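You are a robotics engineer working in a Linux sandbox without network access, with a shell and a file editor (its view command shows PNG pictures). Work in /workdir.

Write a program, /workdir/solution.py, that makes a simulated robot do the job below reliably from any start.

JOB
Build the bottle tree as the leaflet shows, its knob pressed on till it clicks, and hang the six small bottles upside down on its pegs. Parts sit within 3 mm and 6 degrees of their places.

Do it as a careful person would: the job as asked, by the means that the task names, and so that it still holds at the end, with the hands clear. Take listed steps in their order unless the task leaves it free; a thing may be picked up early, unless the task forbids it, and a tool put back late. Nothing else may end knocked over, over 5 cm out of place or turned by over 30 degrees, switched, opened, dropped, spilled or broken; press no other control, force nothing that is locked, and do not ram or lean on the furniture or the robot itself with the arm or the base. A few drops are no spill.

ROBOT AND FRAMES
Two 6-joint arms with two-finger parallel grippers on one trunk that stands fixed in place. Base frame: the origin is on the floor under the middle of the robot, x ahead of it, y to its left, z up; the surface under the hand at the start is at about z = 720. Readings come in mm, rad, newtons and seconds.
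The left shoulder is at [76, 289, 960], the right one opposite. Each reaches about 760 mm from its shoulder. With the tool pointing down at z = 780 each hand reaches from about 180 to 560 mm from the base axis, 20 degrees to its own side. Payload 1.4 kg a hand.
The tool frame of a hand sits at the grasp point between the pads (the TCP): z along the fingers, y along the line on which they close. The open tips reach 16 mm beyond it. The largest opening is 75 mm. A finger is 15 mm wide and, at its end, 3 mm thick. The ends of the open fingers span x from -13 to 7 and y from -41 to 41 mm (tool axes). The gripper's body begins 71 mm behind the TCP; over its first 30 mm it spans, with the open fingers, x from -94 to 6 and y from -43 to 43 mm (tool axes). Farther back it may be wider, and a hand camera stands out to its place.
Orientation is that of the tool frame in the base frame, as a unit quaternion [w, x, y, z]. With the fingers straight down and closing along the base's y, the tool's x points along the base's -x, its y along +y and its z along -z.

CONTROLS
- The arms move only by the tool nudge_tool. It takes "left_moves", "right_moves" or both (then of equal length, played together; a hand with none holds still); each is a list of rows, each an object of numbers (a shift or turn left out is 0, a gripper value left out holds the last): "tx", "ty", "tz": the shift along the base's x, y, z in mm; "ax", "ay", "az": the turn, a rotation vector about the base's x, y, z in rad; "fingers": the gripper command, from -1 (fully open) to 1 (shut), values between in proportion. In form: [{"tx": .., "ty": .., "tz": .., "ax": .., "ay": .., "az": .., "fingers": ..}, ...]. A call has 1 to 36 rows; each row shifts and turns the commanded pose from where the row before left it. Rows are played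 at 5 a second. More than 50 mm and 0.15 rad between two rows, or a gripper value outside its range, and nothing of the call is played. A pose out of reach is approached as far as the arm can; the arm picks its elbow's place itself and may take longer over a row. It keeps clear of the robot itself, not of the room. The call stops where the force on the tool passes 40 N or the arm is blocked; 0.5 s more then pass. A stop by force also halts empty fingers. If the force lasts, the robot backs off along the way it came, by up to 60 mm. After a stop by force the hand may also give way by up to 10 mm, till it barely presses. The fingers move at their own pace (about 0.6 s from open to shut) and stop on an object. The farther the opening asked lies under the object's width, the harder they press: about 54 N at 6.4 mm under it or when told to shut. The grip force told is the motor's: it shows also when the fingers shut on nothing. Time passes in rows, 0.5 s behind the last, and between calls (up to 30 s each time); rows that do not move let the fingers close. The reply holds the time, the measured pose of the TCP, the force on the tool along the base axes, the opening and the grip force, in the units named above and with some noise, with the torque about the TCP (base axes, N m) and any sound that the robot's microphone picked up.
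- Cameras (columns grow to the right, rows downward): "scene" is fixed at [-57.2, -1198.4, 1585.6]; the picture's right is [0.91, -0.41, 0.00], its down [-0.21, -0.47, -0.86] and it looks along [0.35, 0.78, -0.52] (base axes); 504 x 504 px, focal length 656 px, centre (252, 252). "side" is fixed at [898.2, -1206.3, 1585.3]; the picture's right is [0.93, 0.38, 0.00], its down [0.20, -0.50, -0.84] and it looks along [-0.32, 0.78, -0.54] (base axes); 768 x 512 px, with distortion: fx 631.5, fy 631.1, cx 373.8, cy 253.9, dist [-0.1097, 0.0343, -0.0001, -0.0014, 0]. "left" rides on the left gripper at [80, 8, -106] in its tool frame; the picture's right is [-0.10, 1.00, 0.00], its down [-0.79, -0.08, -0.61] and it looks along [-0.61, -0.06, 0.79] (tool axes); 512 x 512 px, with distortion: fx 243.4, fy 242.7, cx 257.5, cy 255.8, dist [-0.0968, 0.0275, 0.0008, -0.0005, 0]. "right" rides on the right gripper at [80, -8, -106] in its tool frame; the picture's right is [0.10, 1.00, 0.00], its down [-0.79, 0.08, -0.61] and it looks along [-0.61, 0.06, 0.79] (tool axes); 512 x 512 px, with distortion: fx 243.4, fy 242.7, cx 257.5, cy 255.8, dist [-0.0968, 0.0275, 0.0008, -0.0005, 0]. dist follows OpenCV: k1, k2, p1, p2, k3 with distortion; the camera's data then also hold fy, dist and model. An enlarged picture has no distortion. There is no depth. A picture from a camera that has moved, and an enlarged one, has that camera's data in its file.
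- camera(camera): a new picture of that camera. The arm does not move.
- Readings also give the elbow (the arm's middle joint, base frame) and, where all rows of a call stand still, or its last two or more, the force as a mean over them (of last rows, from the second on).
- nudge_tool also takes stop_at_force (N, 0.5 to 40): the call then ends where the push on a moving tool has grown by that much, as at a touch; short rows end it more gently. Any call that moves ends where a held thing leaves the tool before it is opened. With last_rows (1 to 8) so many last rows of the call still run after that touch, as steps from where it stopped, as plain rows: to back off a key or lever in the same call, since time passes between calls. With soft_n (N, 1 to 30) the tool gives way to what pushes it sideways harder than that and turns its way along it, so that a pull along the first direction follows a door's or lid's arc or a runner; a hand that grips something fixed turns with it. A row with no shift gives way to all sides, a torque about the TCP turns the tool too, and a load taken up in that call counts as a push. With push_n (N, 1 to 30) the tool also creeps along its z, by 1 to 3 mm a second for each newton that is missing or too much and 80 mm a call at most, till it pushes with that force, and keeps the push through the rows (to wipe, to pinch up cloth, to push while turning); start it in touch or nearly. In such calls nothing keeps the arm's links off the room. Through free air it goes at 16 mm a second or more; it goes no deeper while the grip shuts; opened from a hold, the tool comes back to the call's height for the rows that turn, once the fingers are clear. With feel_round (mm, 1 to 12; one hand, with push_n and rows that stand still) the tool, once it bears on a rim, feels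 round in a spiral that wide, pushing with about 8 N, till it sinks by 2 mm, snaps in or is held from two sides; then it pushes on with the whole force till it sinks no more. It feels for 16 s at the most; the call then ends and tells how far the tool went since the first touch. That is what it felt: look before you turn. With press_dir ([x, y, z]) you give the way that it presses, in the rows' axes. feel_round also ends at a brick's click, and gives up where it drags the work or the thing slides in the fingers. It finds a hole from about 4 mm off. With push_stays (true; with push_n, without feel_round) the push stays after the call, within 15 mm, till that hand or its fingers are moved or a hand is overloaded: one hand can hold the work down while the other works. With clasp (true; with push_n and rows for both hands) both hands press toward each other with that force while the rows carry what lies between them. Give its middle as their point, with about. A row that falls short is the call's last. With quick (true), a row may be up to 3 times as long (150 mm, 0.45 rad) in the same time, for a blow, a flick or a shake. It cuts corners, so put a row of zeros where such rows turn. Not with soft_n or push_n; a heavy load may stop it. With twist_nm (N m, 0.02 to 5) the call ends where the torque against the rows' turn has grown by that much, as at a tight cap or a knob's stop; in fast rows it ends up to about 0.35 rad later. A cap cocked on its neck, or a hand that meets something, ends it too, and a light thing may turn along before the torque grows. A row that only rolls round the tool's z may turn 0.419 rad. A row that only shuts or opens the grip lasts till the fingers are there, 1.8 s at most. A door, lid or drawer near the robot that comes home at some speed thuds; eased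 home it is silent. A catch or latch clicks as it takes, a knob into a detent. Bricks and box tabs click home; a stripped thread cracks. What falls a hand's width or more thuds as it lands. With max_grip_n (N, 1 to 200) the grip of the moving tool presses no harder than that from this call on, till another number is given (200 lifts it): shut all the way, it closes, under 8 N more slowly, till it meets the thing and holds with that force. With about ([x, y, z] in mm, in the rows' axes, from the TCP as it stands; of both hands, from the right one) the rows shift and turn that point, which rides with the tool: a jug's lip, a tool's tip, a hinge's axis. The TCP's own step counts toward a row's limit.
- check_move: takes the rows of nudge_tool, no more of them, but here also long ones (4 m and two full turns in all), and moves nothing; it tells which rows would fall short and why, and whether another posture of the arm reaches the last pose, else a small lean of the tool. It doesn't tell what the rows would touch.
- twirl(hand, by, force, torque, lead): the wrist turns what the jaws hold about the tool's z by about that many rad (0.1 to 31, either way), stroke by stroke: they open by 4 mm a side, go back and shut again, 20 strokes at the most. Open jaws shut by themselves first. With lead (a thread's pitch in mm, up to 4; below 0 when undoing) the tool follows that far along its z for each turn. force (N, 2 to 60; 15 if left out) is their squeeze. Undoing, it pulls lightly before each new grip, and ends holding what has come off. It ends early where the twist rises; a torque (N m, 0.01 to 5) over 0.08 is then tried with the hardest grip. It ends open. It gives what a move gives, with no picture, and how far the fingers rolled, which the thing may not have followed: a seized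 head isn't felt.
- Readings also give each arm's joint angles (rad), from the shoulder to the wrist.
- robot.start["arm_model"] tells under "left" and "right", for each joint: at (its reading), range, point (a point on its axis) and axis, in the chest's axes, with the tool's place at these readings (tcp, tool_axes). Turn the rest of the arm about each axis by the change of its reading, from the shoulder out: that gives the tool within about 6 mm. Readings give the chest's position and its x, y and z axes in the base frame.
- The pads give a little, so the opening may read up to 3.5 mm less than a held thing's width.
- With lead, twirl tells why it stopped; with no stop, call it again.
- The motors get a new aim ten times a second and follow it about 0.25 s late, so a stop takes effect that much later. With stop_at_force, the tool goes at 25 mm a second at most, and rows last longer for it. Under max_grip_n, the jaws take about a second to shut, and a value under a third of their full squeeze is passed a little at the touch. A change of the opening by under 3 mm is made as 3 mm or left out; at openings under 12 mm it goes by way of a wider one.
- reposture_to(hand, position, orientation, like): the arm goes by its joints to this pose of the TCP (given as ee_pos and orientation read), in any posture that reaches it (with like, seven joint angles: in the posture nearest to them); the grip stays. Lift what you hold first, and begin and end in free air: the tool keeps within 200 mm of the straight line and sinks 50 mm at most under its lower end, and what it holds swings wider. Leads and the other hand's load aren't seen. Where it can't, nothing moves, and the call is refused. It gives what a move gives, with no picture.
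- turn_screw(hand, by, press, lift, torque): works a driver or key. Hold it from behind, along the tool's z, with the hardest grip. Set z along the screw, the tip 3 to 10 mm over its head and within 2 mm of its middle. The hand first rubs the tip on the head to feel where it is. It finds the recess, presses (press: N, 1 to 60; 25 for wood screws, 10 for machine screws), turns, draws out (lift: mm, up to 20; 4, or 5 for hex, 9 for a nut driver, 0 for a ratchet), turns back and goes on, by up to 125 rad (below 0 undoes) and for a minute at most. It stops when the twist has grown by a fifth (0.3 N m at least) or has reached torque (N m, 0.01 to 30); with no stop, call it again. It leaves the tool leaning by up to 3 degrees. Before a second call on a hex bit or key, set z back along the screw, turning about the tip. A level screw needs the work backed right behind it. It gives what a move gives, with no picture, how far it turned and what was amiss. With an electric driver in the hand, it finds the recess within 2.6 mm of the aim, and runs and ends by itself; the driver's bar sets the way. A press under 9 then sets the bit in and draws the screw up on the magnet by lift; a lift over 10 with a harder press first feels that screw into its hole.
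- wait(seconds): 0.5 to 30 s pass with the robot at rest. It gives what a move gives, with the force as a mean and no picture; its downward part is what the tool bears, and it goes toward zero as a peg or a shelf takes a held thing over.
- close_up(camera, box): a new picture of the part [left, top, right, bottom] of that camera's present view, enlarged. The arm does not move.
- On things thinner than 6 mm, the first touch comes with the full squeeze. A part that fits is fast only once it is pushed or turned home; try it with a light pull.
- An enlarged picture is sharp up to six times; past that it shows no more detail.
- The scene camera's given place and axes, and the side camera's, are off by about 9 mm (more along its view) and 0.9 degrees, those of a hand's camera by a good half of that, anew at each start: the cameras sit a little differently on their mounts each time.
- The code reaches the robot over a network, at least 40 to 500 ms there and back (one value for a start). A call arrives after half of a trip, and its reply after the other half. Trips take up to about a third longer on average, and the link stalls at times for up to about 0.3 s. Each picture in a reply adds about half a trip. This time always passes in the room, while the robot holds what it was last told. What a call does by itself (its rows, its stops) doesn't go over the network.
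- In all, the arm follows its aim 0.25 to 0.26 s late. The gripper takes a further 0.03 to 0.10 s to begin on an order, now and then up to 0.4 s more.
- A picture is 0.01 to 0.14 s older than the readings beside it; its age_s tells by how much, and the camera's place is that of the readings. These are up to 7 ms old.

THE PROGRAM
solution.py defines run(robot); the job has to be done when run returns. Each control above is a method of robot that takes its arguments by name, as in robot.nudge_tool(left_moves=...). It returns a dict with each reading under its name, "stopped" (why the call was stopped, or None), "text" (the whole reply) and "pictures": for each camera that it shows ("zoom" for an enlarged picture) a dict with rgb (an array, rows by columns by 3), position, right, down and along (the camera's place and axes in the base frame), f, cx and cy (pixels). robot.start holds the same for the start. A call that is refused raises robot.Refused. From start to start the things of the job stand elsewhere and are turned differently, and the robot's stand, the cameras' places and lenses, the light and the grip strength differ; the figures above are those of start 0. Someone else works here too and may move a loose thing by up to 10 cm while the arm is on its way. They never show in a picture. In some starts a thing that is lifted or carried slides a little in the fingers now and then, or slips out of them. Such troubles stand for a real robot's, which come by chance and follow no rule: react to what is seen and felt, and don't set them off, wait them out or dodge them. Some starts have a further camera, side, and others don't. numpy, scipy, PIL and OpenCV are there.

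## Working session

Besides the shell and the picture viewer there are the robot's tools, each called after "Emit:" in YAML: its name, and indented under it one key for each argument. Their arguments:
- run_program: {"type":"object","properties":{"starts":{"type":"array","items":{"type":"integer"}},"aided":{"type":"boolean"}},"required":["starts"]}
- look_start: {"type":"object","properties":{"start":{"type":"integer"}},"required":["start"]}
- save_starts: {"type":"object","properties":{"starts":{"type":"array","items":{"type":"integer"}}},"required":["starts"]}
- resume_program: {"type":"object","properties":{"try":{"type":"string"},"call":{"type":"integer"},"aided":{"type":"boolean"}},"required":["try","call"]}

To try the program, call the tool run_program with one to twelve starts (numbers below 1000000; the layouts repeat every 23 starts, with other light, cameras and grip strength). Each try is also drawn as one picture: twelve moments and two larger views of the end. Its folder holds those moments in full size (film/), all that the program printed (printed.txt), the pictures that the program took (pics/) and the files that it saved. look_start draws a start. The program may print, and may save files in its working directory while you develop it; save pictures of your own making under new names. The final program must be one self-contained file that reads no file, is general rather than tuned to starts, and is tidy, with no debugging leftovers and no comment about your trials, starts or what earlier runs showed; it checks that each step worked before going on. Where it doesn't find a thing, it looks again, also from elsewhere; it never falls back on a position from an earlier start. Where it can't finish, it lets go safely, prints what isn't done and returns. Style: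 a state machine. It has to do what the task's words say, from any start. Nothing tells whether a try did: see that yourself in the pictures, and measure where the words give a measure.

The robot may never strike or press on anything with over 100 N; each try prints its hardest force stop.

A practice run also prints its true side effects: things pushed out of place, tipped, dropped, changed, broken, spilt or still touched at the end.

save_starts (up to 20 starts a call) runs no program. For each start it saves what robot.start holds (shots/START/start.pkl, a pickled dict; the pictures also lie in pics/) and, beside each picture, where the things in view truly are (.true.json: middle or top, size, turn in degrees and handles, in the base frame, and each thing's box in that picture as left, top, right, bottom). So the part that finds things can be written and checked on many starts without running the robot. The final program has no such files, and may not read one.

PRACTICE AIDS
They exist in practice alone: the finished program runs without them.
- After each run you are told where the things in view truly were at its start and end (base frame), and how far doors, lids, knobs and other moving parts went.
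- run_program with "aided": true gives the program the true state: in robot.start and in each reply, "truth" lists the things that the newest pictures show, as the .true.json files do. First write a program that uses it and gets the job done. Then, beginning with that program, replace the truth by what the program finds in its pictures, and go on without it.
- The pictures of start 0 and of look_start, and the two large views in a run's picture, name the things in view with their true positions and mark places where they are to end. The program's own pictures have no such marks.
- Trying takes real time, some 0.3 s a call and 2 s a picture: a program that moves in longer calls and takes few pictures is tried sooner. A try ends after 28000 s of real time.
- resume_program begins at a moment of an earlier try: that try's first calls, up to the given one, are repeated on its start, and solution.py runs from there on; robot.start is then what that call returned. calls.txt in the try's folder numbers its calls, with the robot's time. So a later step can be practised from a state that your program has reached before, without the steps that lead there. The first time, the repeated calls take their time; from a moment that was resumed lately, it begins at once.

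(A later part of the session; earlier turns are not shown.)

```bash
cd /workdir && cat src/0_*.py src/1_geometry.py src/2_shapes.py src/3_belief.py
```

```text
"""Builds the bottle tree as its leaflet shows and hangs the six bottles on its pegs.

The arms and cameras are not where they are read to be, so one Kalman filter holds their errors
together with the poses of all things, and every picture is matched against models of the parts.
A state machine works through the leaflet on top of that. Lengths are in mm, angles in rad.
"""
from dataclasses import dataclass, replace

import cv2
import numpy as np
from scipy.linalg import block_diag
from scipy.sparse.csgraph import dijkstra
from scipy.spatial import ConvexHull
from scipy.spatial.transform import Rotation

# ------------------------------------------------------------------------------------- geometry

TABLE = 720.0
UP = np.array([0.0, 0.0, 1.0])
DEG = np.pi / 180


def norm(v):
    return np.linalg.norm(v, axis=-1)


def unit(v):
    v = np.asarray(v, float)
    return v / np.maximum(norm(v), 1e-12)[..., None]


def wrap(angle, period=2 * np.pi):
    return (angle + period / 2) % period - period / 2


def ramp(value, low, high):
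    return np.clip((value - low) / (high - low), 0, 1)


def pose(axes=np.eye(3), place=(0, 0, 0)):
    """4 x 4 poses; like most of this section it takes whole arrays of them."""
    axes, place = np.asarray(axes, float), np.asarray(place, float)
    T = np.zeros(np.broadcast_shapes(axes.shape[:-2], place.shape[:-1]) + (4, 4))
    T[..., :3, :3], T[..., :3, 3], T[..., 3, 3] = axes, place, 1
    return T


def shift(x=0.0, y=0.0, z=0.0):
    return pose(place=np.stack(np.broadcast_arrays(x, y, z), -1))


def spin(axis, angle):
    """Turn about axis 0, 1 or 2."""
    angle = np.asarray(angle, float)
    T = np.zeros(angle.shape + (4, 4))
    i, j = (axis + 1) % 3, (axis + 2) % 3
    T[..., axis, axis] = T[..., 3, 3] = 1
    T[..., i, i] = T[..., j, j] = np.cos(angle)
    T[..., j, i], T[..., i, j] = np.sin(angle), -np.sin(angle)
    return T


def inverse(T):
    axes = np.swapaxes(T[..., :3, :3], -1, -2)
    return pose(axes, -(axes @ T[..., :3, 3:])[..., 0])


def carry(T, points):
    """Points of the frame T, given in the frame around it."""
    place = T[..., None, :3, 3] if T.ndim > 2 else T[:3, 3]
    return np.asarray(points, float) @ np.swapaxes(T[..., :3, :3], -1, -2) + place


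def pose_of_step(step):
    """A step is a shift and a rotation vector."""
    return pose(Rotation.from_rotvec(step[..., 3:]).as_matrix(), step[..., :3])


def step_of_pose(T):
    return np.concatenate([T[..., :3, 3], Rotation.from_matrix(T[..., :3, :3]).as_rotvec()], -1)


def adjoint(T):
    """Takes a small step in the frame T to the same motion in the frame around it."""
    axes = T[:3, :3]
    return np.block([[axes, np.cross(T[:3, 3], axes.T).T], [np.zeros((3, 3)), axes]])


def angle_between(a, b):
    return np.arccos(np.clip((unit(a) * unit(b)).sum(-1), -1, 1))


def yaw_of(T):
    return np.arctan2(T[..., 1, 0], T[..., 0, 0])


def spread(*sigmas):
    """Covariance of independent errors."""
    return np.diag(np.square(np.hstack(sigmas).astype(float)))


FLIP = spin(0, np.pi)

# ----------------------------------------------------------------------------------- kinematics

SIDE = {'left': 1.0, 'right': -1.0}
OTHER = {'left': 'right', 'right': 'left'}
SHOULDER = {hand: np.array([60.0, 300.0 * side, 960.0]) for hand, side in SIDE.items()}
SHOULDER_LINK, UPPER_ARM, WRIST_LINK = 20.0, 264.0, 74.0
FOREARM = np.array([245.0, 0.0, 60.0])
WRIST_TO_TCP = np.array([44.0, 0.0, 166.3])
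TOOL = spin(1, np.pi / 2) @ shift(*WRIST_TO_TCP)
JOINT_AXES = (2, 1, 1, 1, 2, 0)
JOINT_LOW = np.array([-2.58, -1.535, -1.535, -1.535, -1.535, -2.059])
JOINT_HIGH = np.array([2.58, 2.059, 1.483, 1.535, 1.535, 2.059])
LINK_MASSES = ((0.0, (0, 0, 0)), (1.2, (0, 0, 132)), (1.0, (130, 0, 55)), (0.45, (60, 0, 50)),
               (0.35, (20, 0, 0)), (0.75, (81, 0, -9)))


def link_frames(hand, q):
    """The frames behind each of the six joints."""
    q = np.asarray(q, float)
    places = (SHOULDER[hand], (SHOULDER_LINK, 0, 0), (0, 0, UPPER_ARM), FOREARM,
              (WRIST_LINK, 0, 0), (0, 0, 0))
    frames = [np.eye(4)]
    for joint, (axis, place) in enumerate(zip(JOINT_AXES, places)):
        link = spin(axis, q[..., joint])
        link[..., :3, 3] = place
        frames.append(frames[-1] @ link)
    return frames[1:]


def tool_pose(hand, q):
    return link_frames(hand, q)[-1] @ TOOL


def joints_for(hand, T):
    """Joint angles for tool poses, and the room they leave (below zero: out of reach)."""
    wrist = T[..., :3, 3] - T[..., :3, :3] @ WRIST_TO_TCP - SHOULDER[hand]
    base = np.arctan2(wrist[..., 1], wrist[..., 0])
    M = spin(2, -base)[..., :3, :3] @ T[..., :3, :3] @ TOOL[:3, :3].T
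    pitch = np.arctan2(-M[..., 2, 0], M[..., 0, 0])
    out = norm(wrist[..., :2]) - SHOULDER_LINK - WRIST_LINK * np.cos(pitch)
    high = wrist[..., 2] + WRIST_LINK * np.sin(pitch)
    fore = norm(FOREARM)
    stretch = (out ** 2 + high ** 2 - UPPER_ARM ** 2 - fore ** 2) / (2 * UPPER_ARM * fore)
    bend = np.arccos(np.clip(stretch, -1, 1))
    lift = np.arctan2(out, high) - np.arctan2(fore * np.sin(bend), UPPER_ARM + fore * np.cos(bend))
    elbow = bend - np.arctan2(FOREARM[0], FOREARM[2])
    q = np.stack([base, lift, elbow, pitch - lift - elbow, np.arcsin(np.clip(M[..., 1, 0], -1, 1)),
                  np.arctan2(-M[..., 1, 2], M[..., 1, 1])], -1)
    return q, np.minimum(np.minimum(q - JOINT_LOW, JOINT_HIGH - q).min(-1), bend - 0.25)


def joint_steps(hand, q):
    """Columns: the motion that each joint gives the tool, as a small step in the base frame."""
    frames = link_frames(hand, q)
    axes = np.array([frame[:3, axis] for frame, axis in zip(frames, JOINT_AXES)])
    return np.vstack([np.cross([frame[:3, 3] for frame in frames], axes).T, axes.T])


def gravity_torques(hand, q, load):
    """N m at the joints, with a load in kg between the fingers."""
    frames, steps = link_frames(hand, q), joint_steps(hand, q)
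    weights = [(link, mass, carry(frames[link], middle))
               for link, (mass, middle) in enumerate(LINK_MASSES)]
    weights.append((5, load, (frames[5] @ TOOL)[:3, 3]))
    return sum(-0.00981 * mass * (np.r_[UP, np.cross(place, UP)] @ steps) * (np.arange(6) <= link)
               for link, mass, place in weights)


def read_pose(hand, reply):
    w, x, y, z = reply[hand + '_orientation']
    return pose(Rotation.from_quat([x, y, z, w]).as_matrix(), reply[hand + '_ee_pos'])

# --------------------------------------------------------------------------------------- shapes

SAMPLE = 0.5


def sampled(length):
    """Fractions along a line, and for each the widest spacing in mm at which it is used."""
    count = max(int(length / SAMPLE), 1)
    index = np.arange(count) + 4096 - count // 2
    return (np.arange(count) + 0.5) / count, SAMPLE * np.minimum(index & -index, 64)


def pass_by(origin, points, centres):
    """How closely the rays from the origin to the points pass the centres."""
    rays, centres = points - origin, np.atleast_2d(centres) - origin
    along, lengths = rays @ centres.T, (rays ** 2).sum(1)[:, None]
    part = np.clip(along / lengths, 0, 1)
    return np.sqrt(np.abs((centres ** 2).sum(1) - 2 * part * along + part ** 2 * lengths))


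class Shape:
    """A part in its own frame: its outline for the cameras and its solids for the planner.

    lathes: (frame, profile of radius and height, indices of the corners that show as creases).
    hulls: corners of convex pieces. wires: (start, end, normals of the two faces, shows as crease).
    solids: cylinders and rings (frame, outer radius, inner radius, bottom, top).
    period: the turn about z after which it looks the same; 0 if it is round.
    """

    def __init__(self, name, colour, lathes=(), hulls=(), wires=(), solids=(), period=0.0):
        self.name, self.colour, self.period = name, colour, period
        self.edges, self.flanks, self.cones = [], [], []
        for lathe in lathes:
            self.add_lathe(*lathe)
        for start, end, first, second, crease in wires:
            start, line = np.asarray(start, float), np.subtract(end, start)
            part, spacing = sampled(norm(line))
            self.add_edge(start + np.outer(part, line), unit(line), unit(first), unit(second),
                          True, crease, spacing)
        self.edges = np.vstack(self.edges or [np.zeros((0, 15))])
        self.flanks = np.vstack(self.flanks or [np.zeros((0, 11))])
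        self.cones = np.reshape(self.cones, (-1, 9))
        self.hulls = [ConvexHull(corners).equations for corners in hulls]
        self.solids = np.reshape([[*carry(frame, UP * (low + high) / 2), *frame[:3, 2],
                                   (outer - inner) / 2, (outer + inner) / 2, (high - low) / 2]
                                  for frame, outer, inner, low, high in solids], (-1, 9))
        corners = np.vstack([self.edges[:, :3], *hulls])
        self.middle = (corners.min(0) + corners.max(0)) / 2
        self.radius = norm(corners - self.middle).max()

    def add_edge(self, points, tangents, first, second, convex, crease, spacing):
        edge = np.zeros((len(points), 15))
        edge[:, :3], edge[:, 3:6], edge[:, 6:9], edge[:, 9:12] = points, tangents, first, second
        edge[:, 12], edge[:, 13], edge[:, 14] = convex, crease, spacing
        self.edges.append(edge)

    def add_lathe(self, frame, profile, creases):
        profile, axis = np.array(profile, float), frame[:3, 2]
        lines = np.diff(profile, axis=0)
        normals = unit(lines[:, ::-1] * [1, -1])
        for k, ((radius, height), line, normal) in enumerate(zip(profile, lines, normals)):
            rise = line[1] or 0.01
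            self.cones.append([*carry(frame, UP * height), *axis * np.sign(rise), radius,
                               line[0] / abs(rise), abs(rise)])
            if normal[0] > 0.05:
                part, spacing = sampled(norm(line))
                flank = np.zeros((len(part), 11))
                flank[:, :3] = carry(frame, np.outer(height + part * line[1], UP))
                flank[:, 3:6], flank[:, 6], flank[:, 7:9] = axis, radius + part * line[0], normal
                flank[:, 9] = spacing
                self.flanks += [flank + side * np.eye(11)[10] for side in (-1, 1)]
            if k and radius:
                part, spacing = sampled(2 * np.pi * radius)
                out = (frame @ spin(2, 2 * np.pi * part))[:, :3, 0]
                before = normals[k - 1]
                self.add_edge(carry(frame, UP * height) + radius * out, np.cross(axis, out),
                              before[0] * out + before[1] * axis, normal[0] * out + normal[1] * axis,
                              before[0] * normal[1] > before[1] * normal[0], k in creases, spacing)

    def outline(self, eye, spacing):
        """Points, tangents and normals of the lines that face the eye, and which are silhouettes.

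        spacing is the angle between points, seen from the eye.
        """
        edges = self.edges[self.edges[:, 14] >= spacing * norm(self.edges[:, :3] - eye)]
        first, second = [(edges[:, k:k + 3] * (eye - edges[:, :3])).sum(1) > 0 for k in (6, 9)]
        rim = (first != second) & (edges[:, 12] > 0)
        shown = rim | (first & second & (edges[:, 13] > 0))
        edges, rim = edges[shown], rim[shown]

        flanks = self.flanks[self.flanks[:, 9] >= spacing * norm(self.flanks[:, :3] - eye)]
        centre, axis, radius, outward, upward, _, side = np.split(flanks, (3, 6, 7, 8, 9, 10), 1)
        above = ((eye - centre) * axis).sum(1, keepdims=True)
        towards = eye - centre - above * axis
        cosine = (radius - upward / outward * above) / (norm(towards)[:, None] + 1e-9)
        out = cosine * unit(towards) + side * np.sqrt(np.abs(1 - cosine ** 2)) * np.cross(axis, unit(towards))
        exists = np.abs(cosine[:, 0]) < 1
        return (np.vstack([edges[:, :3], (centre + radius * out)[exists]]),
                np.vstack([edges[:, 3:6], (outward * axis - upward * out)[exists]]),
                np.vstack([unit(edges[:, 6:9] + edges[:, 9:12]), (outward * out + upward * axis)[exists]]),
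                np.r_[rim, np.ones(exists.sum(), bool)])

    def hides(self, eye, points):
        """Which of the points lie behind this shape, seen from the eye."""
        hidden = pass_by(eye, points, self.middle)[:, 0] < self.radius
        if not hidden.any():
            return hidden
        rays = points[hidden] - eye
        start, axis = eye - self.cones[:, :3], self.cones[:, 3:6]
        radius, slope, length = self.cones[:, 6:].T
        height, climb = (start * axis).sum(1), rays @ axis.T
        radius = radius + slope * height
        a = (rays ** 2).sum(1)[:, None] - (1 + slope ** 2) * climb ** 2 + 1e-9
        b = rays @ start.T - climb * (height + slope * radius)
        square = b * b - a * ((start ** 2).sum(1) - height ** 2 - radius ** 2)
        hit = np.zeros(len(rays), bool)
        for side in (-1, 1):
            part = (side * np.sqrt(np.abs(square)) - b) / a
            level = height + part * climb
            hit |= ((square > 0) & (part > 0) & (part < 1) & (level > 0) & (level < length)).any(1)
        for planes in self.hulls:
            rate = rays @ planes[:, :3].T + 1e-12
            part = -(planes[:, :3] @ eye + planes[:, 3]) / rate
            hit |= np.where(rate < 0, part, 0).max(1) < np.where(rate > 0, part, 1).min(1).clip(max=1)
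        hidden[hidden] = hit
        return hidden


class Balls:
    """Rows of centre and radius that stand for the arms, which only ever hide things."""

    def __init__(self, balls):
        self.balls = balls

    def hides(self, eye, points):
        return (pass_by(eye, points, self.balls[:, :3]) < self.balls[:, 3]).any(1)


def prism(corners, bottom, top):
    """Hull and wires of an upright prism whose corners run anticlockwise."""
    corners = np.c_[corners, np.zeros(len(corners))]
    ends = np.roll(corners, -1, 0)
    normals = np.cross(ends - corners, UP)
    wires = []
    for start, end, before, normal in zip(corners, ends, np.roll(normals, 1, 0), normals):
        wires += [(start + UP * bottom, start + UP * top, before, normal, False),
                  (start + UP * top, end + UP * top, normal, UP, True),
                  (start + UP * bottom, end + UP * bottom, normal, -UP, False)]
    return {'hulls': [np.vstack([corners + UP * bottom, corners + UP * top])], 'wires': wires}


def sockets_at(height):
    return [spin(2, k * 120 * DEG) @ shift(48.5, 0, height) @ spin(1, 38 * DEG) for k in range(3)]


HERE = np.eye(4)
COLUMN, COLUMN_TOP, TIER_TOP = 24.0, 110.0, 85.0
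PEG_RADIUS, PEG_LENGTH, SOCKET_DEPTH = 7.5, 115.0, 28.0
BOTTLE_LENGTH = 160.0
FOOT_SOCKETS, TIER_SOCKETS = sockets_at(73.3), sockets_at(66.0)
SOCKET = [(0, -58), (10, -58), (13.3, -31), (13.3, -0.8), (12.5, 0), (8.6, 0), (7.6, -1),
          (7.6, -SOCKET_DEPTH), (0, -SOCKET_DEPTH)], (3, 6)
SPIGOT = [carry(spin(2, k * 120 * DEG), (7.6, side * 8.6, 0))[:2] for k in range(3) for side in (-1, 1)]
HOLES = [shift(x, y, 8) for x in (-50, 0, 50) for y in (-25, 25)]

FOOT = Shape(
    'foot', 'red', period=120 * DEG, **prism(SPIGOT, COLUMN_TOP, 128),
    lathes=[(HERE, [(0, 0), (119, 0), (129.3, 22), (126.3, 22), (116, 5), (40, 5), (COLUMN, 16),
                    (COLUMN, COLUMN_TOP - 1.2), (COLUMN - 1.2, COLUMN_TOP), (0, COLUMN_TOP)], (7,))]
    + [(socket, *SOCKET) for socket in FOOT_SOCKETS],
    solids=[(HERE, 120, -120, 0, 5), (HERE, 130, 117, 0, 22), (HERE, 36, -36, 0, 12),
            (HERE, COLUMN, -COLUMN, 0, COLUMN_TOP), (HERE, 12, -12, COLUMN_TOP, 130)]
    + [(socket, 13.5, -13.5, -45, 0) for socket in FOOT_SOCKETS])
TIER = Shape(
    'upper tier', 'red', period=120 * DEG,
    lathes=[(HERE, [(0, 0), (COLUMN - 1, 0), (COLUMN, 1), (COLUMN, TIER_TOP - 1.2), (COLUMN - 1.2, TIER_TOP),
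                    (9, TIER_TOP), (9, 95.5), (7.5, 97), (0, 97)], (3, 6))]
    + [(socket, *SOCKET) for socket in TIER_SOCKETS],
    solids=[(HERE, COLUMN, -COLUMN, 0, TIER_TOP), (HERE, 9, -9, TIER_TOP, 97)]
    + [(socket, 13.5, -13.5, -45, 0) for socket in TIER_SOCKETS])
KNOB = Shape(
    'knob', 'white',
    lathes=[(HERE, [(0, 0), (15, 0), (12.6, 20), (20, 24), (20, 31), (19.3, 33), (17.8, 34.8), (15.4, 36), (0, 36)], ())],
    solids=[(HERE, 15, -15, 0, 22), (HERE, 20, -20, 22, 36)])
PEG = Shape(
    'peg', 'white',
    lathes=[(HERE, [(0, 0), (5, 0), (PEG_RADIUS, 4), (PEG_RADIUS, PEG_LENGTH - 4), (5, PEG_LENGTH),
                    (0, PEG_LENGTH)], ())],
    solids=[(HERE, PEG_RADIUS, -PEG_RADIUS, 0, PEG_LENGTH)])
BOTTLE = Shape(
    'bottle', 'green',
    lathes=[(HERE, [(0, 0), (24.5, 0), (26.5, 2), (26.5, 80), (12.8, 108), (12.8, 153), (13.7, 155),
                    (13.7, 158.5), (12.5, BOTTLE_LENGTH), (0, BOTTLE_LENGTH)], ())],
    solids=[(HERE, 26.5, -26.5, 0, 84), (HERE, 22, -22, 84, 96), (HERE, 17, -17, 96, 106),
            (HERE, 13.5, -13.5, 106, BOTTLE_LENGTH)])
HOLDER = Shape(
    'peg holder', 'brown', period=180 * DEG, **prism([(70, -45), (70, 45), (-70, 45), (-70, -45)], 0, 40),
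    solids=[(shift(x, 0, 0), 45, -45, 0, 40) for x in (-25, 25)]
    + [(shift(x, y, 0), 18, -18, 0, 40) for x in (-56, 0, 56) for y in (-31, 31)])

OPEN = 74.9
FINGER_BACK = np.array([(5.5, 0, 16), (5.5, 2.6, 16), (6.4, 4.2, 4), (7.4, 5.6, -10), (8.4, 10.1, -25),
                        (9.5, 15.3, -40), (10.4, 19.4, -52), (10.9, 19.9, -60)])
FINGER_HEEL = np.array([(5.5, 0, 16), (-5.4, 0, 16.3), (-17.2, 0, 3), (-25.7, 0, -10), (-37, 0, -28)])
FINGERS = {side: Shape('finger', 'black', hulls=[(1, side, 1) * np.vstack(
    [FINGER_BACK[[1, 5]], FINGER_HEEL, [(x, y, -66) for x in (11, -70) for y in (0, 21)]])]) for side in (-1, 1)}
OPEN_FINGERS = Shape('open fingers', 'black', wires=[
    (*(line[k:k + 2] + (0, OPEN / 2, 0)) * (1, side, 1), np.multiply(front, (1, side, 1)),
     np.multiply(back, (1, side, 1)), False)
    for line, front, back in ((FINGER_BACK, (1, 0, -0.1), (0, 0.6, 1)), (FINGER_HEEL, (0, -1, 0), (-0.5, 0, 1)))
    for k in range(len(line) - 1) for side in (-1, 1)])
PALM = Shape('palm', 'black', hulls=[[(x, y, z) for x in (8, -94) for y in (-45, 45) for z in (-59, -200)]])
FINGER_BALLS = np.array([(x, y, z, radius) for z, y, radius, row in (
    (14.5, 1.3, 1.7, (4, -4)), (8, 1.8, 2.2, (4, -3, -10)), (0, 2.3, 2.7, (4, -6, -16)), (-9, 2.8, 3.3, (4, -9, -22)),
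    (-19, 4, 5, (3, -12, -27)), (-30, 6, 7, (2, -16, -34)), (-43, 9, 9, (1, -18, -37, -54)),
    (-57, 12, 12, (0, -21, -42, -63, -84))) for x in row])
PALM_BALLS = np.array([(x, y, -78, 15) for x in (-6, -31, -57, -82) for y in (-31, 0, 31)]
                      + [(-44, 0, z, 31) for z in (-108, -135, -162, -182)] + [(-80, 0, -100, 14)]
                      + [(x, 0, -120, 9) for x in (-5, 15, 35, 55)] + [(72, 0, -119, 13), (88, 0, -117, 23)])
LINK_BALLS = {1: np.array([(0, 0, 130, 38), (0, 0, 200, 38), (0, 0, 264, 45)]),
              2: np.array([(0, 0, 50, 45), (50, 0, 60, 35), (100, 0, 60, 33), (150, 0, 60, 33),
                           (195, 0, 60, 35), (245, 0, 60, 43)]),
              3: np.array([(35, 0, 55, 28), (74, 0, 50, 33), (74, 0, 72, 33)])}


def carry_balls(T, balls):
    centres = carry(T, balls[:, :3])
    return np.concatenate([centres, np.broadcast_to(balls[:, 3:], centres.shape[:-1] + (1,))], -1)


def hand_balls(opening):
    """The hand in its tool frame, fingers first."""
    return np.vstack([(FINGER_BALLS + (0, opening / 2, 0, 0)) * (1, side, 1, 1) for side in (-1, 1)]
                     + [PALM_BALLS])


def arm_balls(hand, q, tool_balls):
    frames = link_frames(hand, q)
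    return np.concatenate([carry_balls(frames[link], balls) for link, balls in LINK_BALLS.items()]
                          + [carry_balls(frames[5] @ TOOL, tool_balls)], -2)


def carry_solids(T, solids):
    return np.hstack([carry(T, solids[:, :3]), solids[:, 3:6] @ T[:3, :3].T, solids[:, 6:]])


def distances(points, solids):
    """Signed distance of each point from the nearest of the solids."""
    centres, axes = solids[:, :3], solids[:, 3:6]
    along = points @ axes.T - (centres * axes).sum(1)
    square = (points ** 2).sum(-1)[..., None] - 2 * points @ centres.T + (centres ** 2).sum(1)
    across = np.abs(np.sqrt(np.abs(square - along ** 2)) - solids[:, 7]) - solids[:, 6]
    along = np.abs(along) - solids[:, 8]
    return (np.maximum(along, across).clip(max=0) + np.hypot(along.clip(0), across.clip(0))).min(-1)

# --------------------------------------------------------------------------------------- belief

@dataclass(frozen=True)
class Posture:
    """An arm as read: joint angles, the way each joint last went, opening in mm and load in kg."""
    q: np.ndarray
    sense: np.ndarray
    opening: float
    load: float = 0.0


@dataclass(eq=False)
class Body:
    """A thing or a camera. Its pose is local to its parent: the room (None), a hand or a body."""
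    shape: Shape
    local: np.ndarray
    parent: object
    slot: slice
    known: bool = False


JOINT_OFFSET = [0.04] * 6
JOINT_SAG = [1e-5, 0.003, 0.003, 0.005, 0.004, 0.004]
JOINT_LASH = [0.002, 0.0007, 0.0007, 0.0007, 0.0015, 0.0015]
JOINT_SLACK = np.array([0.0015, 0.0015, 0.0015, 0.002, 0.0025, 0.0025])


class Belief:
    """Kalman filter over the errors of the joints and the poses of all bodies.

    A joint's error is an offset, a sag under its torque, a backlash and a slack that is
    forgotten as the arm moves on. A body's error is a small step in its own frame.
    """

    def __init__(self, postures):
        self.cov = np.zeros((0, 0))
        self.bodies = []
        self.errors = {hand: np.zeros(24) for hand in SIDE}
        self.slots = {hand: self.grow(spread(JOINT_OFFSET, JOINT_SAG, JOINT_LASH, JOINT_SLACK))
                      for hand in SIDE}
        self.postures = dict(postures)
        self.terms, self.joints, self.tools = {}, {}, {}
        self.visit(postures)

    def grow(self, cov):
        first = len(self.cov)
        self.cov = block_diag(self.cov, cov) if first else cov
        return slice(first, len(self.cov))

    def add(self, shape, local, cov, parent=None):
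        self.bodies.append(Body(shape, local, parent, self.grow(cov)))
        return self.bodies[-1]

    def things(self, *shapes):
        return [body for body in self.bodies if body.known and (not shapes or body.shape in shapes)]

    @staticmethod
    def error_terms(hand, posture):
        torques = gravity_torques(hand, posture.q, posture.load)
        return np.hstack([np.eye(6), np.diag(torques), np.diag(posture.sense), np.eye(6)])

    def visit(self, postures):
        """The arms now stand like this."""
        for hand, posture in postures.items():
            moved = np.abs(posture.q - self.postures[hand].q)
            self.forget_slack(hand, np.exp(-moved / 0.3 - moved.max() / 1.0))
            self.terms[hand] = self.error_terms(hand, posture)
        self.postures = dict(postures)
        self.correct(np.zeros(len(self.cov)))

    def forget_slack(self, hand, kept, size=1.0):
        slack = np.arange(self.slots[hand].stop - 6, self.slots[hand].stop)
        self.errors[hand][18:] *= kept
        self.cov[slack] *= kept[:, None]
        self.cov[:, slack] *= kept
        self.cov[slack, slack] += (1 - kept ** 2) * (size * JOINT_SLACK) ** 2

    def correct(self, change):
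        for hand in SIDE:
            self.errors[hand] += change[self.slots[hand]]
            self.joints[hand] = self.postures[hand].q + self.terms[hand] @ self.errors[hand]
            self.tools[hand] = tool_pose(hand, self.joints[hand])
        if self.bodies and change.any():
            steps = pose_of_step(np.array([change[body.slot] for body in self.bodies]))
            for body, step in zip(self.bodies, steps):
                body.local = body.local @ step

    def pose(self, node):
        if isinstance(node, Body):
            return self.pose(node.parent) @ node.local
        return self.tools[node] if node else HERE

    def motion(self, node):
        """How the errors move a node, as small steps in the base frame."""
        if isinstance(node, Body):
            motion = self.motion(node.parent)
            motion[:, node.slot] = adjoint(self.pose(node))
            return motion
        motion = np.zeros((6, len(self.cov)))
        if node:
            motion[:, self.slots[node]] = joint_steps(node, self.joints[node]) @ self.terms[node]
        return motion

    def relation(self, frame, node):
        """The pose of a node in the frame of another, and how the errors change it."""
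        T = self.pose(node)
        return inverse(self.pose(frame)) @ T, adjoint(inverse(T)) @ (self.motion(node) - self.motion(frame))

    def doubt(self, frame, node):
        effect = self.relation(frame, node)[1]
        return effect @ self.cov @ effect.T

    def fuse(self, frame, node, T, information, pull=np.zeros(6)):
        """Takes in a measure of node in frame, whose cost is a parabola in the step from T."""
        total = np.zeros(len(self.cov))
        for _ in range(3):
            now, effect = self.relation(frame, node)
            shared = self.cov @ effect.T
            gain = shared @ np.linalg.inv(np.eye(6) + information @ effect @ shared)
            change = gain @ (pull - information @ (step_of_pose(inverse(T) @ now) - effect @ total))
            self.correct(change - total)
            total = change
        self.cov -= gain @ information @ shared.T
        self.cov = (self.cov + self.cov.T) / 2

    def loosen(self, body, cov):
        self.cov[body.slot, body.slot] += cov

    def attach(self, body, parent):
        """The body stays where it is and moves with a new parent from now on."""
        body.local, effect = self.relation(parent, body)
        body.parent = parent
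        self.cov[body.slot] = effect @ self.cov
        self.cov[:, body.slot] = self.cov @ effect.T

    def put(self, body, parent, local, cov):
        """Forgets where the body was."""
        body.parent, body.local, body.known = parent, local, True
        self.cov[body.slot] = 0
        self.cov[:, body.slot] = 0
        self.loosen(body, cov)

    def rides_on(self, body, node):
        return body is node or body.parent == node or (isinstance(body.parent, Body)
                                                       and self.rides_on(body.parent, node))cat: 'src/0_*.py': No such file or directory
```

```bash
cd /workdir && cat src/4_vision.py src/5_eyes.py
```

```text
# --------------------------------------------------------------------------------------- vision

def picture_pose(picture):
    axes = np.column_stack([picture['right'], picture['down'], picture['along']])
    return pose(Rotation.from_matrix(axes).as_matrix(), picture['position'])


def sample(image, pixels):
    pixels = pixels.astype(np.float32)
    return cv2.remap(image, pixels[..., 0], pixels[..., 1], cv2.INTER_LINEAR,
                     borderMode=cv2.BORDER_REPLICATE)


class View:
    """One picture, with its colours taken relative to the grey of the table."""

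    def __init__(self, camera, picture, postures, grey=None):
        self.camera, self.postures = camera, postures
        self.focal = np.array([picture['f'], picture.get('fy', picture['f'])], float)
        self.centre = np.array([picture['cx'], picture['cy']], float) - 0.5
        self.lens = np.zeros(5) if picture.get('dist') is None else np.array(picture['dist'], float)
        self.rgb = np.asarray(picture['rgb'])[..., :3]
        self.size = np.array(self.rgb.shape[1::-1])
        self.grey = self.table_grey(picture_pose(picture)) if grey is None else grey
        self.cache = {}

    def table_grey(self, T):
        table = np.mgrid[320:700:8, -450:450:8, TABLE:TABLE + 1].reshape(3, -1).T
        table = carry(inverse(T), table)
        colours = sample(self.rgb, self.pixels(table[self.shows(table)])[None])[0].astype(float)
        colours = colours[colours.min(1) > 0.7 * colours.max(1)]
        return np.median(colours[colours.sum(1) > 0.6 * np.percentile(colours.sum(1), 80)], 0)

    def pixels(self, points):
        depth = np.maximum(points[..., 2], 1e-3)
        x, y = points[..., 0] / depth, points[..., 1] / depth
        k1, k2, p1, p2, k3 = self.lens
        r = x * x + y * y
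        scale = 1 + r * (k1 + r * (k2 + r * k3)) + 2 * p1 * y + 2 * p2 * x
        return np.stack([x * scale + p2 * r, y * scale + p1 * r], -1) * self.focal + self.centre

    def rays(self, pixels):
        flat = cv2.undistortPoints(((pixels - self.centre) / self.focal)[:, None], np.eye(3), self.lens)
        return np.c_[flat[:, 0], np.ones(len(flat))]

    def shows(self, points):
        pixels = self.pixels(points)
        return ((points[..., 2] > 20) & (norm(points[..., :2]) < 1.9 * points[..., 2])
                & ((pixels > 3) & (pixels < self.size - 4)).all(-1))

    def layers(self, colour):
        """The smoothed picture, with a fourth layer that tells how much a pixel has that colour."""
        if colour not in self.cache:
            image = cv2.GaussianBlur(self.rgb / self.grey.astype(np.float32), (0, 0), 0.7)
            red, green, blue = cv2.split(image)
            total = red + green + blue + 0.2
            redness = (red - np.maximum(green, blue)) / total
            if colour == 'red':
                share = ramp(redness, 0.12, 0.32)
            elif colour == 'green':
                share = ramp((green - np.maximum(red, blue)) / total, 0.01, 0.09)
            elif colour == 'brown':
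                share = ramp((red - blue) / total, 0.04, 0.12) * ramp(redness, 0.28, 0.18)
            elif colour == 'white':
                share = ramp(np.minimum(green, blue), 0.7, 1.4)
            else:
                share = ramp(total, 2.6, 1.2)
            self.cache[colour] = np.dstack([image, share]).astype(np.float32)
        return self.cache[colour]

    def directions(self, colour, blur):
        """At a coarse scale: the way edges run, and the way the colour grows."""
        if (colour, blur) not in self.cache:
            image = cv2.GaussianBlur(self.layers(colour), (0, 0), blur)
            dx, dy = [cv2.Sobel(image, cv2.CV_32F, *order, scale=blur / 8) for order in ((1, 0), (0, 1))]
            xx, yy, xy = [np.einsum('ijk,ijk->ij', a[..., :3], b[..., :3]) for a, b in ((dx, dx), (dy, dy), (dx, dy))]
            weight = 1 / (xx + yy + 0.03 ** 2)
            self.cache[colour, blur] = np.dstack([(xx - yy) * weight, 2 * xy * weight,
                                                  2.5 * dx[..., 3], 2.5 * dy[..., 3]])
        return self.cache[colour, blur]


def hidden(points, blockers):
    """Which points, given in the camera's frame, lie behind one of the (shape, pose) pairs."""
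    result = np.zeros(len(points), bool)
    for shape, T in blockers:
        back = inverse(T)
        result |= shape.hides(back[:3, 3], carry(back, points))
    return result


class Outline:
    """The visible lines of a shape that stands at T in the camera's frame, as points in the picture."""

    def __init__(self, view, shape, T, blockers):
        self.view, self.shape = view, shape
        eye, focal = inverse(T)[:3, 3], view.focal[0]
        spacing = np.clip(focal * shape.radius / norm(shape.middle - eye) / 18, 1.2, 3.5)
        points, tangents, normals, rim = shape.outline(eye, spacing / focal)
        keep = view.shows(carry(T, points))
        keep[keep] = ~shape.hides(eye, (points + 0.3 * normals)[keep])
        self.possible = keep.sum()
        points, tangents, normals, rim = points[keep], tangents[keep], normals[keep], rim[keep]
        seen = carry(T, points)
        out = unit(np.cross(tangents, points - eye))
        out = (out * np.where((out * normals).sum(1) < 0, -1, 1)[:, None]) @ T[:3, :3].T
        margin = out * (3 * seen[:, 2:] / focal + 0.5)
        keep = ~hidden(np.vstack([seen + margin, seen - margin]), blockers).reshape(2, -1).any(0)
        alike = [(other, place) for other, place in blockers if getattr(other, 'colour', '') == shape.colour]
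        self.plain = (rim & ~hidden(3 * (seen + 0.6 * margin), alike + [(shape, T)]))[keep]
        points, tangents, seen, out = points[keep], tangents[keep], seen[keep], out[keep]
        self.points, self.count = points, len(points)
        self.pixels = view.pixels(seen)
        self.scale = focal / norm(seen)
        rates = np.stack([view.pixels(seen + 0.01 * axis) - self.pixels for axis in np.eye(3)], -1) / 0.01
        self.along = unit((rates @ (tangents @ T[:3, :3].T)[..., None])[..., 0])
        self.out = self.along[:, ::-1] * (1, -1)
        self.out *= np.sign(np.einsum('ij,ijk,ik->i', self.out, rates, out))[:, None]
        rates = rates @ T[:3, :3]
        self.rates = np.concatenate([rates, np.cross(points[:, None], rates)], -1)
        self.outward_rates = np.einsum('ij,ijk->ik', self.out, self.rates)

    def doubt(self, cov):
        """How far off the lines may be, in pixels."""
        return np.sqrt(((self.outward_rates @ cov) * self.outward_rates).sum(1).mean())

    def scores(self, steps, blur):
        """How well the lines would lie on edges after each of the steps."""
        some = slice(None, None, max(self.count // 110, 1))
        (x, y), plain = self.out[some].T, self.plain[some]
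        wanted = np.stack([x * x - y * y, 2 * x * y, -x * plain, -y * plain], 1)
        pixels = self.pixels[some] + (self.rates[some] @ steps.T).transpose(2, 0, 1)
        found = sample(self.view.directions(self.shape.colour, blur), pixels)
        return found.reshape(len(steps), -1) @ wanted.ravel() / len(wanted)

    def edges(self, reach):
        """For each point: how far outward the best edge lies, its contrast, and the colour inside."""
        offsets = np.arange(-reach - 1, reach + 1.1, 0.5)
        lines = self.pixels[:, None] + offsets[:, None] * self.out[:, None]
        layers = self.view.layers(self.shape.colour)
        before, at, after = [sample(layers, lines + side * self.along[:, None]) for side in (-1.5, 0, 1.5)]
        profile = (before + at + after) / 3
        slope = profile[:, 2:] - profile[:, :-2]
        steep = norm(slope[..., :3])
        crossing = norm((after - before)[:, 2:-2, :3]) / 3
        contrast = (steep[:, 1:-1] - crossing).clip(0) / (0.4 + norm(profile[:, 2:-2, :3]))
        peak = (steep[:, 1:-1] > steep[:, :-2]) & (steep[:, 1:-1] >= steep[:, 2:])
        favour = 1 + np.clip(-6 * slope[:, 1:-1, 3], -0.7, 1.0) * self.plain[:, None]
        merit = peak * np.sqrt(contrast) * favour * np.exp(-(offsets[2:-2] / reach) ** 2)
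        rows, best = np.arange(self.count), merit.argmax(1)
        a, b, c = [steep[rows, best + k] for k in range(3)]
        offset = offsets[best + 2] + 0.25 * (a - c) / np.minimum(a - 2 * b + c, -1e-9) * peak[rows, best]
        return offset, contrast[rows, best] * peak[rows, best], profile[:, 1, 3]


@dataclass
class Match:
    """A shape fitted to one picture: its pose, the cost around it, and how well it fits."""
    T: np.ndarray
    information: np.ndarray
    pull: np.ndarray
    quality: float
    colour: float
    weight: float
    surprise: float


FEWEST_POINTS = 14
DRAWS = np.random.default_rng(0).standard_normal((1500, 6))


def search_widely(view, shape, T, cov, blockers):
    """A step from T that puts the outline near its edges, by rounds of ever closer trials."""
    values, vectors = np.linalg.eigh(cov)
    root = vectors * np.sqrt(values.clip(0))
    draws, width = np.zeros((1, 6)), 1.3
    outline = Outline(view, shape, T, blockers)
    while outline.count >= FEWEST_POINTS and width * outline.doubt(cov) > 1.3:
        blur = min(0.3 * width * outline.doubt(cov), 0.12 * shape.radius * outline.scale.mean())
        best = draws[0]
        draws = np.vstack([draws, np.resize(draws, DRAWS.shape) + width * DRAWS])
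        scores = outline.scores((draws - best) @ root.T, 2 ** int(np.clip(np.log2(blur) + 0.5, 0, 3)))
        draws = draws[np.argsort(0.004 * (draws ** 2).sum(1) - scores)[:12]]
        outline = Outline(view, shape, T @ pose_of_step(root @ draws[0]), blockers)
        width *= 0.45
    return root @ draws[0]


def match(view, shape, T, cov, blockers):
    """Fits a shape expected at T, give or take cov; None if too little of it is in view."""
    step = np.r_[search_widely(view, shape, T, cov, blockers), 0]
    prior = block_diag(cov, 0.3 ** 2)
    for reach in (5, 3, 2.5):
        start, fitted = step, T @ pose_of_step(step[:6])
        outline = Outline(view, shape, fitted, blockers)
        if outline.count < FEWEST_POINTS:
            return None
        offset, contrast, colour = outline.edges(reach)
        rates = np.c_[outline.outward_rates, outline.plain]
        offset = offset - rates[:, 6] * start[6]
        noise = np.hypot(0.45, 0.12 * outline.scale)
        trust = ramp(contrast, 0.012, 0.07) / noise ** 2 * min(1, 60 / outline.count)
        for _ in range(4):
            miss = offset - rates @ (step - start)
            weights = trust / (1 + (miss / (0.8 * reach * noise)) ** 2) ** 2
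            information, pull = (rates.T * weights) @ rates, rates.T @ (weights * offset)
            force = np.linalg.solve(np.eye(7) + information @ prior, pull + information @ start)
            step = prior @ force
    good = ramp(contrast, 0.012, 0.03) * ramp(np.abs(offset - rates @ (step - start)) / noise, 3.0, 1.5)
    share = np.where(outline.plain, 1.0, 0.25)
    to_middle = adjoint(pose(fitted[:3, :3].T, shape.middle))
    depth = norm(carry(fitted, shape.middle))
    across = np.hypot(0.12, 0.2 * depth / view.focal[0])
    model = block_diag(to_middle @ spread(across, across, 0.003 * depth, [0.003] * 3) @ to_middle.T, prior[6, 6])
    soften = np.linalg.inv(np.eye(7) + information @ model)
    return Match(fitted, (soften @ information)[:6, :6], (soften @ (pull + information[:, 6] * start[6]))[:6],
                 good @ share / share.sum(), colour @ outline.plain / max(outline.plain.sum(), 1),
                 share.sum(), float(force[:6] @ step[:6]))


GRID = 4.0
GRID_X, GRID_Y = np.arange(170, 900, GRID), np.arange(-760, 760, GRID)


def scan(evidence, shape, rest):
    """Likely poses on the table of a shape that rests so, best first.

    evidence: for each view its pose and a mask of the pixels that nothing known accounts for.
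    """
    solids = carry_solids(rest, shape.solids)
    reach = int((shape.radius + norm(carry(rest, shape.middle)[:2]) + 20) / GRID)
    around = np.mgrid[-reach:reach + 1, -reach:reach + 1].transpose(1, 2, 0) * GRID
    upright = abs(rest[2, 2]) > 0.99
    yaws = np.arange(0, (shape.period if upright else 2 * np.pi) or 0.01, 12 * DEG)
    top = (solids[:, 2] + np.abs(solids[:, 5]) * solids[:, 8]
           + norm(solids[:, 3:5]) * (solids[:, 6] + solids[:, 7])).max()
    levels = int(np.clip(top / 14, 2, 7))
    sums = np.zeros((len(yaws), 2, len(GRID_X), len(GRID_Y), 2), np.float32)
    sizes = np.zeros((len(yaws), 2))
    for height in (np.arange(levels) + 0.5) * top / levels:
        plane = np.stack(np.broadcast_arrays(GRID_X[:, None], GRID_Y, TABLE + height), -1)
        votes = np.zeros(plane.shape[:2] + (2,), np.float32)
        for view, T, free in evidence:
            seen = carry(inverse(T), plane).astype(np.float32)
            layers = np.dstack([view.layers(shape.colour)[..., 3] * free, free])
            votes += sample(layers, view.pixels(seen)) * view.shows(seen)[..., None]
        cut = np.dstack([around, np.full(around.shape[:2], height)])
        for k, yaw in enumerate(yaws):
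            gap = distances(carry(spin(2, -yaw), cut), solids)
            for side, kernel in enumerate([gap < 0, (gap > 7) & (gap < 18)]):
                sums[k, side] += cv2.filter2D(votes, -1, kernel.astype(np.float32), borderType=cv2.BORDER_CONSTANT)
                sizes[k, side] += kernel.sum()
    seen = sums[..., 1] / sizes[..., None, None]
    shares = sums[..., 0] / (sums[..., 1] + 1)
    scores = (shares[:, 0] - shares[:, 1]) * seen.min(1) / (seen.min(1) + 0.6)
    best = scores.max(0).astype(np.float32)
    peaks = np.argwhere((best == cv2.dilate(best, np.ones((7, 7)))) & (best > 0.04))
    return [(best[i, j], shift(GRID_X[i], GRID_Y[j], TABLE) @ spin(2, yaws[scores[:, i, j].argmax()]) @ rest)
            for i, j in sorted(peaks, key=lambda peak: -best[tuple(peak)])]
HAND_CAMERA_DOUBT = spread(2.5, 2.5, 6.5, 0.007, 0.007, 0.005)
FIXED_CAMERA_DOUBT = spread(5, 5, 12, 0.012, 0.012, 0.01)
GOOD_FIT, POOR_FIT = 0.7, 0.45


def table_doubt(shape, T, across, yaw):
    """Doubt about a thing that rests on the table at T, in its own frame."""
    upright = T[2, 2] > 0.99
    give = (0.2, 0.001) if upright else (2.0, 0.04)
    to_body = adjoint(pose(T[:3, :3].T, shape.middle * (0, 0, 1)))
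    turn = yaw if shape.period or not upright else 0.001
    return to_body @ spread(across, across, give[0], give[1], give[1], turn) @ to_body.T


class Eyes:
    """Takes pictures and keeps the belief in line with them."""

    def __init__(self, robot, arms):
        self.robot, self.arms, self.belief = robot, arms, arms.belief
        self.cameras, self.mounts, self.wide = {}, {}, {}
        for name, picture in robot.start['pictures'].items():
            if name in SIDE:
                self.mounts[name] = inverse(read_pose(name, robot.start)) @ picture_pose(picture)
                self.cameras[name] = self.belief.add(None, self.mounts[name], HAND_CAMERA_DOUBT, name)
            else:
                self.cameras[name] = self.belief.add(None, picture_pose(picture), FIXED_CAMERA_DOUBT)
            self.wide[name] = View(name, picture, arms.postures())
        self.fixed = [name for name in self.cameras if name not in SIDE]

    def view_of(self, name, picture):
        postures = self.arms.postures()
        if name in SIDE:
            q = joints_for(name, picture_pose(picture) @ inverse(self.mounts[name]))[0]
            postures[name] = replace(postures[name], q=q)
        return View(name, picture, postures, self.wide[name].grey)

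    def picture(self, name):
        return self.view_of(name, self.robot.camera(camera=name)['pictures'][name])

    def close_up(self, name, points, margin):
        """An enlarged picture of the points and so many mm around them; None if they are not in view."""
        wide = self.wide[name]
        seen = carry(inverse(self.belief.pose(self.cameras[name])), np.atleast_2d(points))
        seen = seen[wide.shows(seen)]
        if not len(seen):
            return None
        pixels = wide.pixels(seen)
        half = np.ptp(pixels, axis=0).max() / 2 + margin * wide.focal[0] / norm(seen).min()
        half = np.clip(half, wide.size[1] / 12, wide.size[1] / 2 - 2)
        middle = np.clip((pixels.min(0) + pixels.max(0)) / 2, half + 1, wide.size - half - 1)
        box = [int(edge) for edge in np.r_[middle - half, middle + half]]
        return self.view_of(name, self.robot.close_up(camera=name, box=box)['pictures']['zoom'])

    def blockers(self, view, without=None):
        belief = self.belief
        found = [(body.shape, belief.pose(body)) for body in belief.things() if body is not without]
        for hand, tool in belief.tools.items():
            half = view.postures[hand].opening / 2
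            found += [(FINGERS[side], tool @ shift(y=side * half)) for side in (-1, 1)] + [(PALM, tool)]
            camera = PALM_BALLS[PALM_BALLS[:, 0] > (200 if hand == view.camera else 0)]
            found.append((Balls(arm_balls(hand, belief.joints[hand], camera)), HERE))
        back = inverse(belief.pose(self.cameras[view.camera]))
        return [(shape, back @ T) for shape, T in found]

    def match_body(self, view, body, extra=0):
        self.belief.visit(view.postures)
        camera = self.cameras[view.camera]
        return match(view, body.shape, self.belief.relation(camera, body)[0],
                     self.belief.doubt(camera, body) + extra, self.blockers(view, body))

    def take_in(self, view, body, fit):
        self.belief.fuse(self.cameras[view.camera], body, fit.T, fit.information, fit.pull)

    def match_fingers(self, view):
        """The open fingers in a hand's own picture tell how its camera sits."""
        camera = self.cameras[view.camera]
        fit = match(view, OPEN_FINGERS, inverse(camera.local), self.belief.doubt(camera, view.camera), [])
        if fit and fit.quality > GOOD_FIT:
            self.belief.fuse(camera, view.camera, fit.T, fit.information, fit.pull)

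    def wander(self, body):
        """How a thing may have moved a little without the robot's knowing."""
        if body.parent is None:
            return table_doubt(body.shape, body.local, 9, 0.08)
        to_middle = adjoint(shift(*body.shape.middle))
        return to_middle @ spread(4, 4, 8, 0.07, 0.07, 0.07 if body.shape.period else 0.001) @ to_middle.T

    def observe(self, view, bodies, restless=()):
        """Corrects the belief by a picture; tells for each body that is in view whether it was there.

        A restless body that does not fit where it is believed to be is sought around that place.
        """
        result = {}
        for body in bodies if view else ():
            fit = self.match_body(view, body)
            if fit is None:
                continue
            if body in restless and (fit.quality < 0.85 or fit.surprise > 16):
                moved = self.match_body(view, body, self.wander(body))
                if moved and moved.quality > POOR_FIT + 0.15 and (
                        moved.quality - fit.quality + 0.006 * (fit.surprise - moved.surprise) > 0.12):
                    self.belief.loosen(body, self.wander(body))
                    fit = moved
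            if fit.quality > POOR_FIT and fit.surprise < 45:
                self.take_in(view, body, fit)
            result[body] = fit
        return result

    def unexplained(self, view):
        """The view's pose, and a mask of its pixels that show neither the robot nor a known thing."""
        self.belief.visit(view.postures)
        columns, rows = view.size // 4
        pixels = (np.mgrid[:rows, :columns].reshape(2, -1).T[:, ::-1] + 0.5) * view.size / (columns, rows) - 0.5
        free = ~hidden(5000 * view.rays(pixels), self.blockers(view)).reshape(rows, columns)
        free = cv2.resize(free.astype(np.float32), tuple(int(side) for side in view.size))
        return view, self.belief.pose(self.cameras[view.camera]), cv2.erode(free, np.ones((3, 3)))

    def is_free(self, shape, T):
        others = [carry_solids(self.belief.pose(body), body.shape.solids) for body in self.belief.things()]
        core = carry(T, shape.solids[:, :3])
        return not others or distances(core, np.vstack(others)).min() > 0.7 * shape.solids[:, 6].min()

    def best_yaw(self, shape, fits):
        """The turn about z that explains the fitted views best."""
        yaws = np.arange(-shape.period / 2, shape.period / 2, 5 * DEG)
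        scores = np.zeros(len(yaws))
        for view, fit, blockers in fits:
            outlines = [Outline(view, shape, fit.T @ spin(2, yaw), blockers) for yaw in yaws]
            scores += [line.count and line.scores(np.zeros((1, 6)), 1)[0] * fit.weight for line in outlines]
        return yaws[scores.argmax()]

    def find(self, body, views, rests=(HERE,)):
        """Seeks a thing all over the table, in what the views show besides the known things."""
        shape, body.known = body.shape, False
        evidence = [self.unexplained(view) for view in views]
        places = sorted((place for rest in rests for place in scan(evidence, shape, rest)[:8]),
                        key=lambda place: -place[0])
        for _, T in places[:10]:
            if not self.is_free(shape, T):
                continue
            doubt = table_doubt(shape, T, 12 if shape is FOOT else 5, 0.1)
            self.belief.put(body, None, T, doubt)
            fits = [(view, fit, self.blockers(view, body)) for view in views
                    if (fit := self.match_body(view, body))]
            weights = np.array([min(fit.weight, 60) for _, fit, _ in fits] + [8])
            quality, colour = weights @ ([(fit.quality, fit.colour) for _, fit, _ in fits] + [(0, 0)]) / weights.sum()
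            if quality > 0.55 and colour > 0.4:
                if shape in (FOOT, TIER) and T[2, 2] > 0.99:
                    self.belief.put(body, None, T @ spin(2, self.best_yaw(shape, fits)), doubt)
                for view in views:
                    self.observe(view, [body])
                return True
            body.known = False
        return False
```

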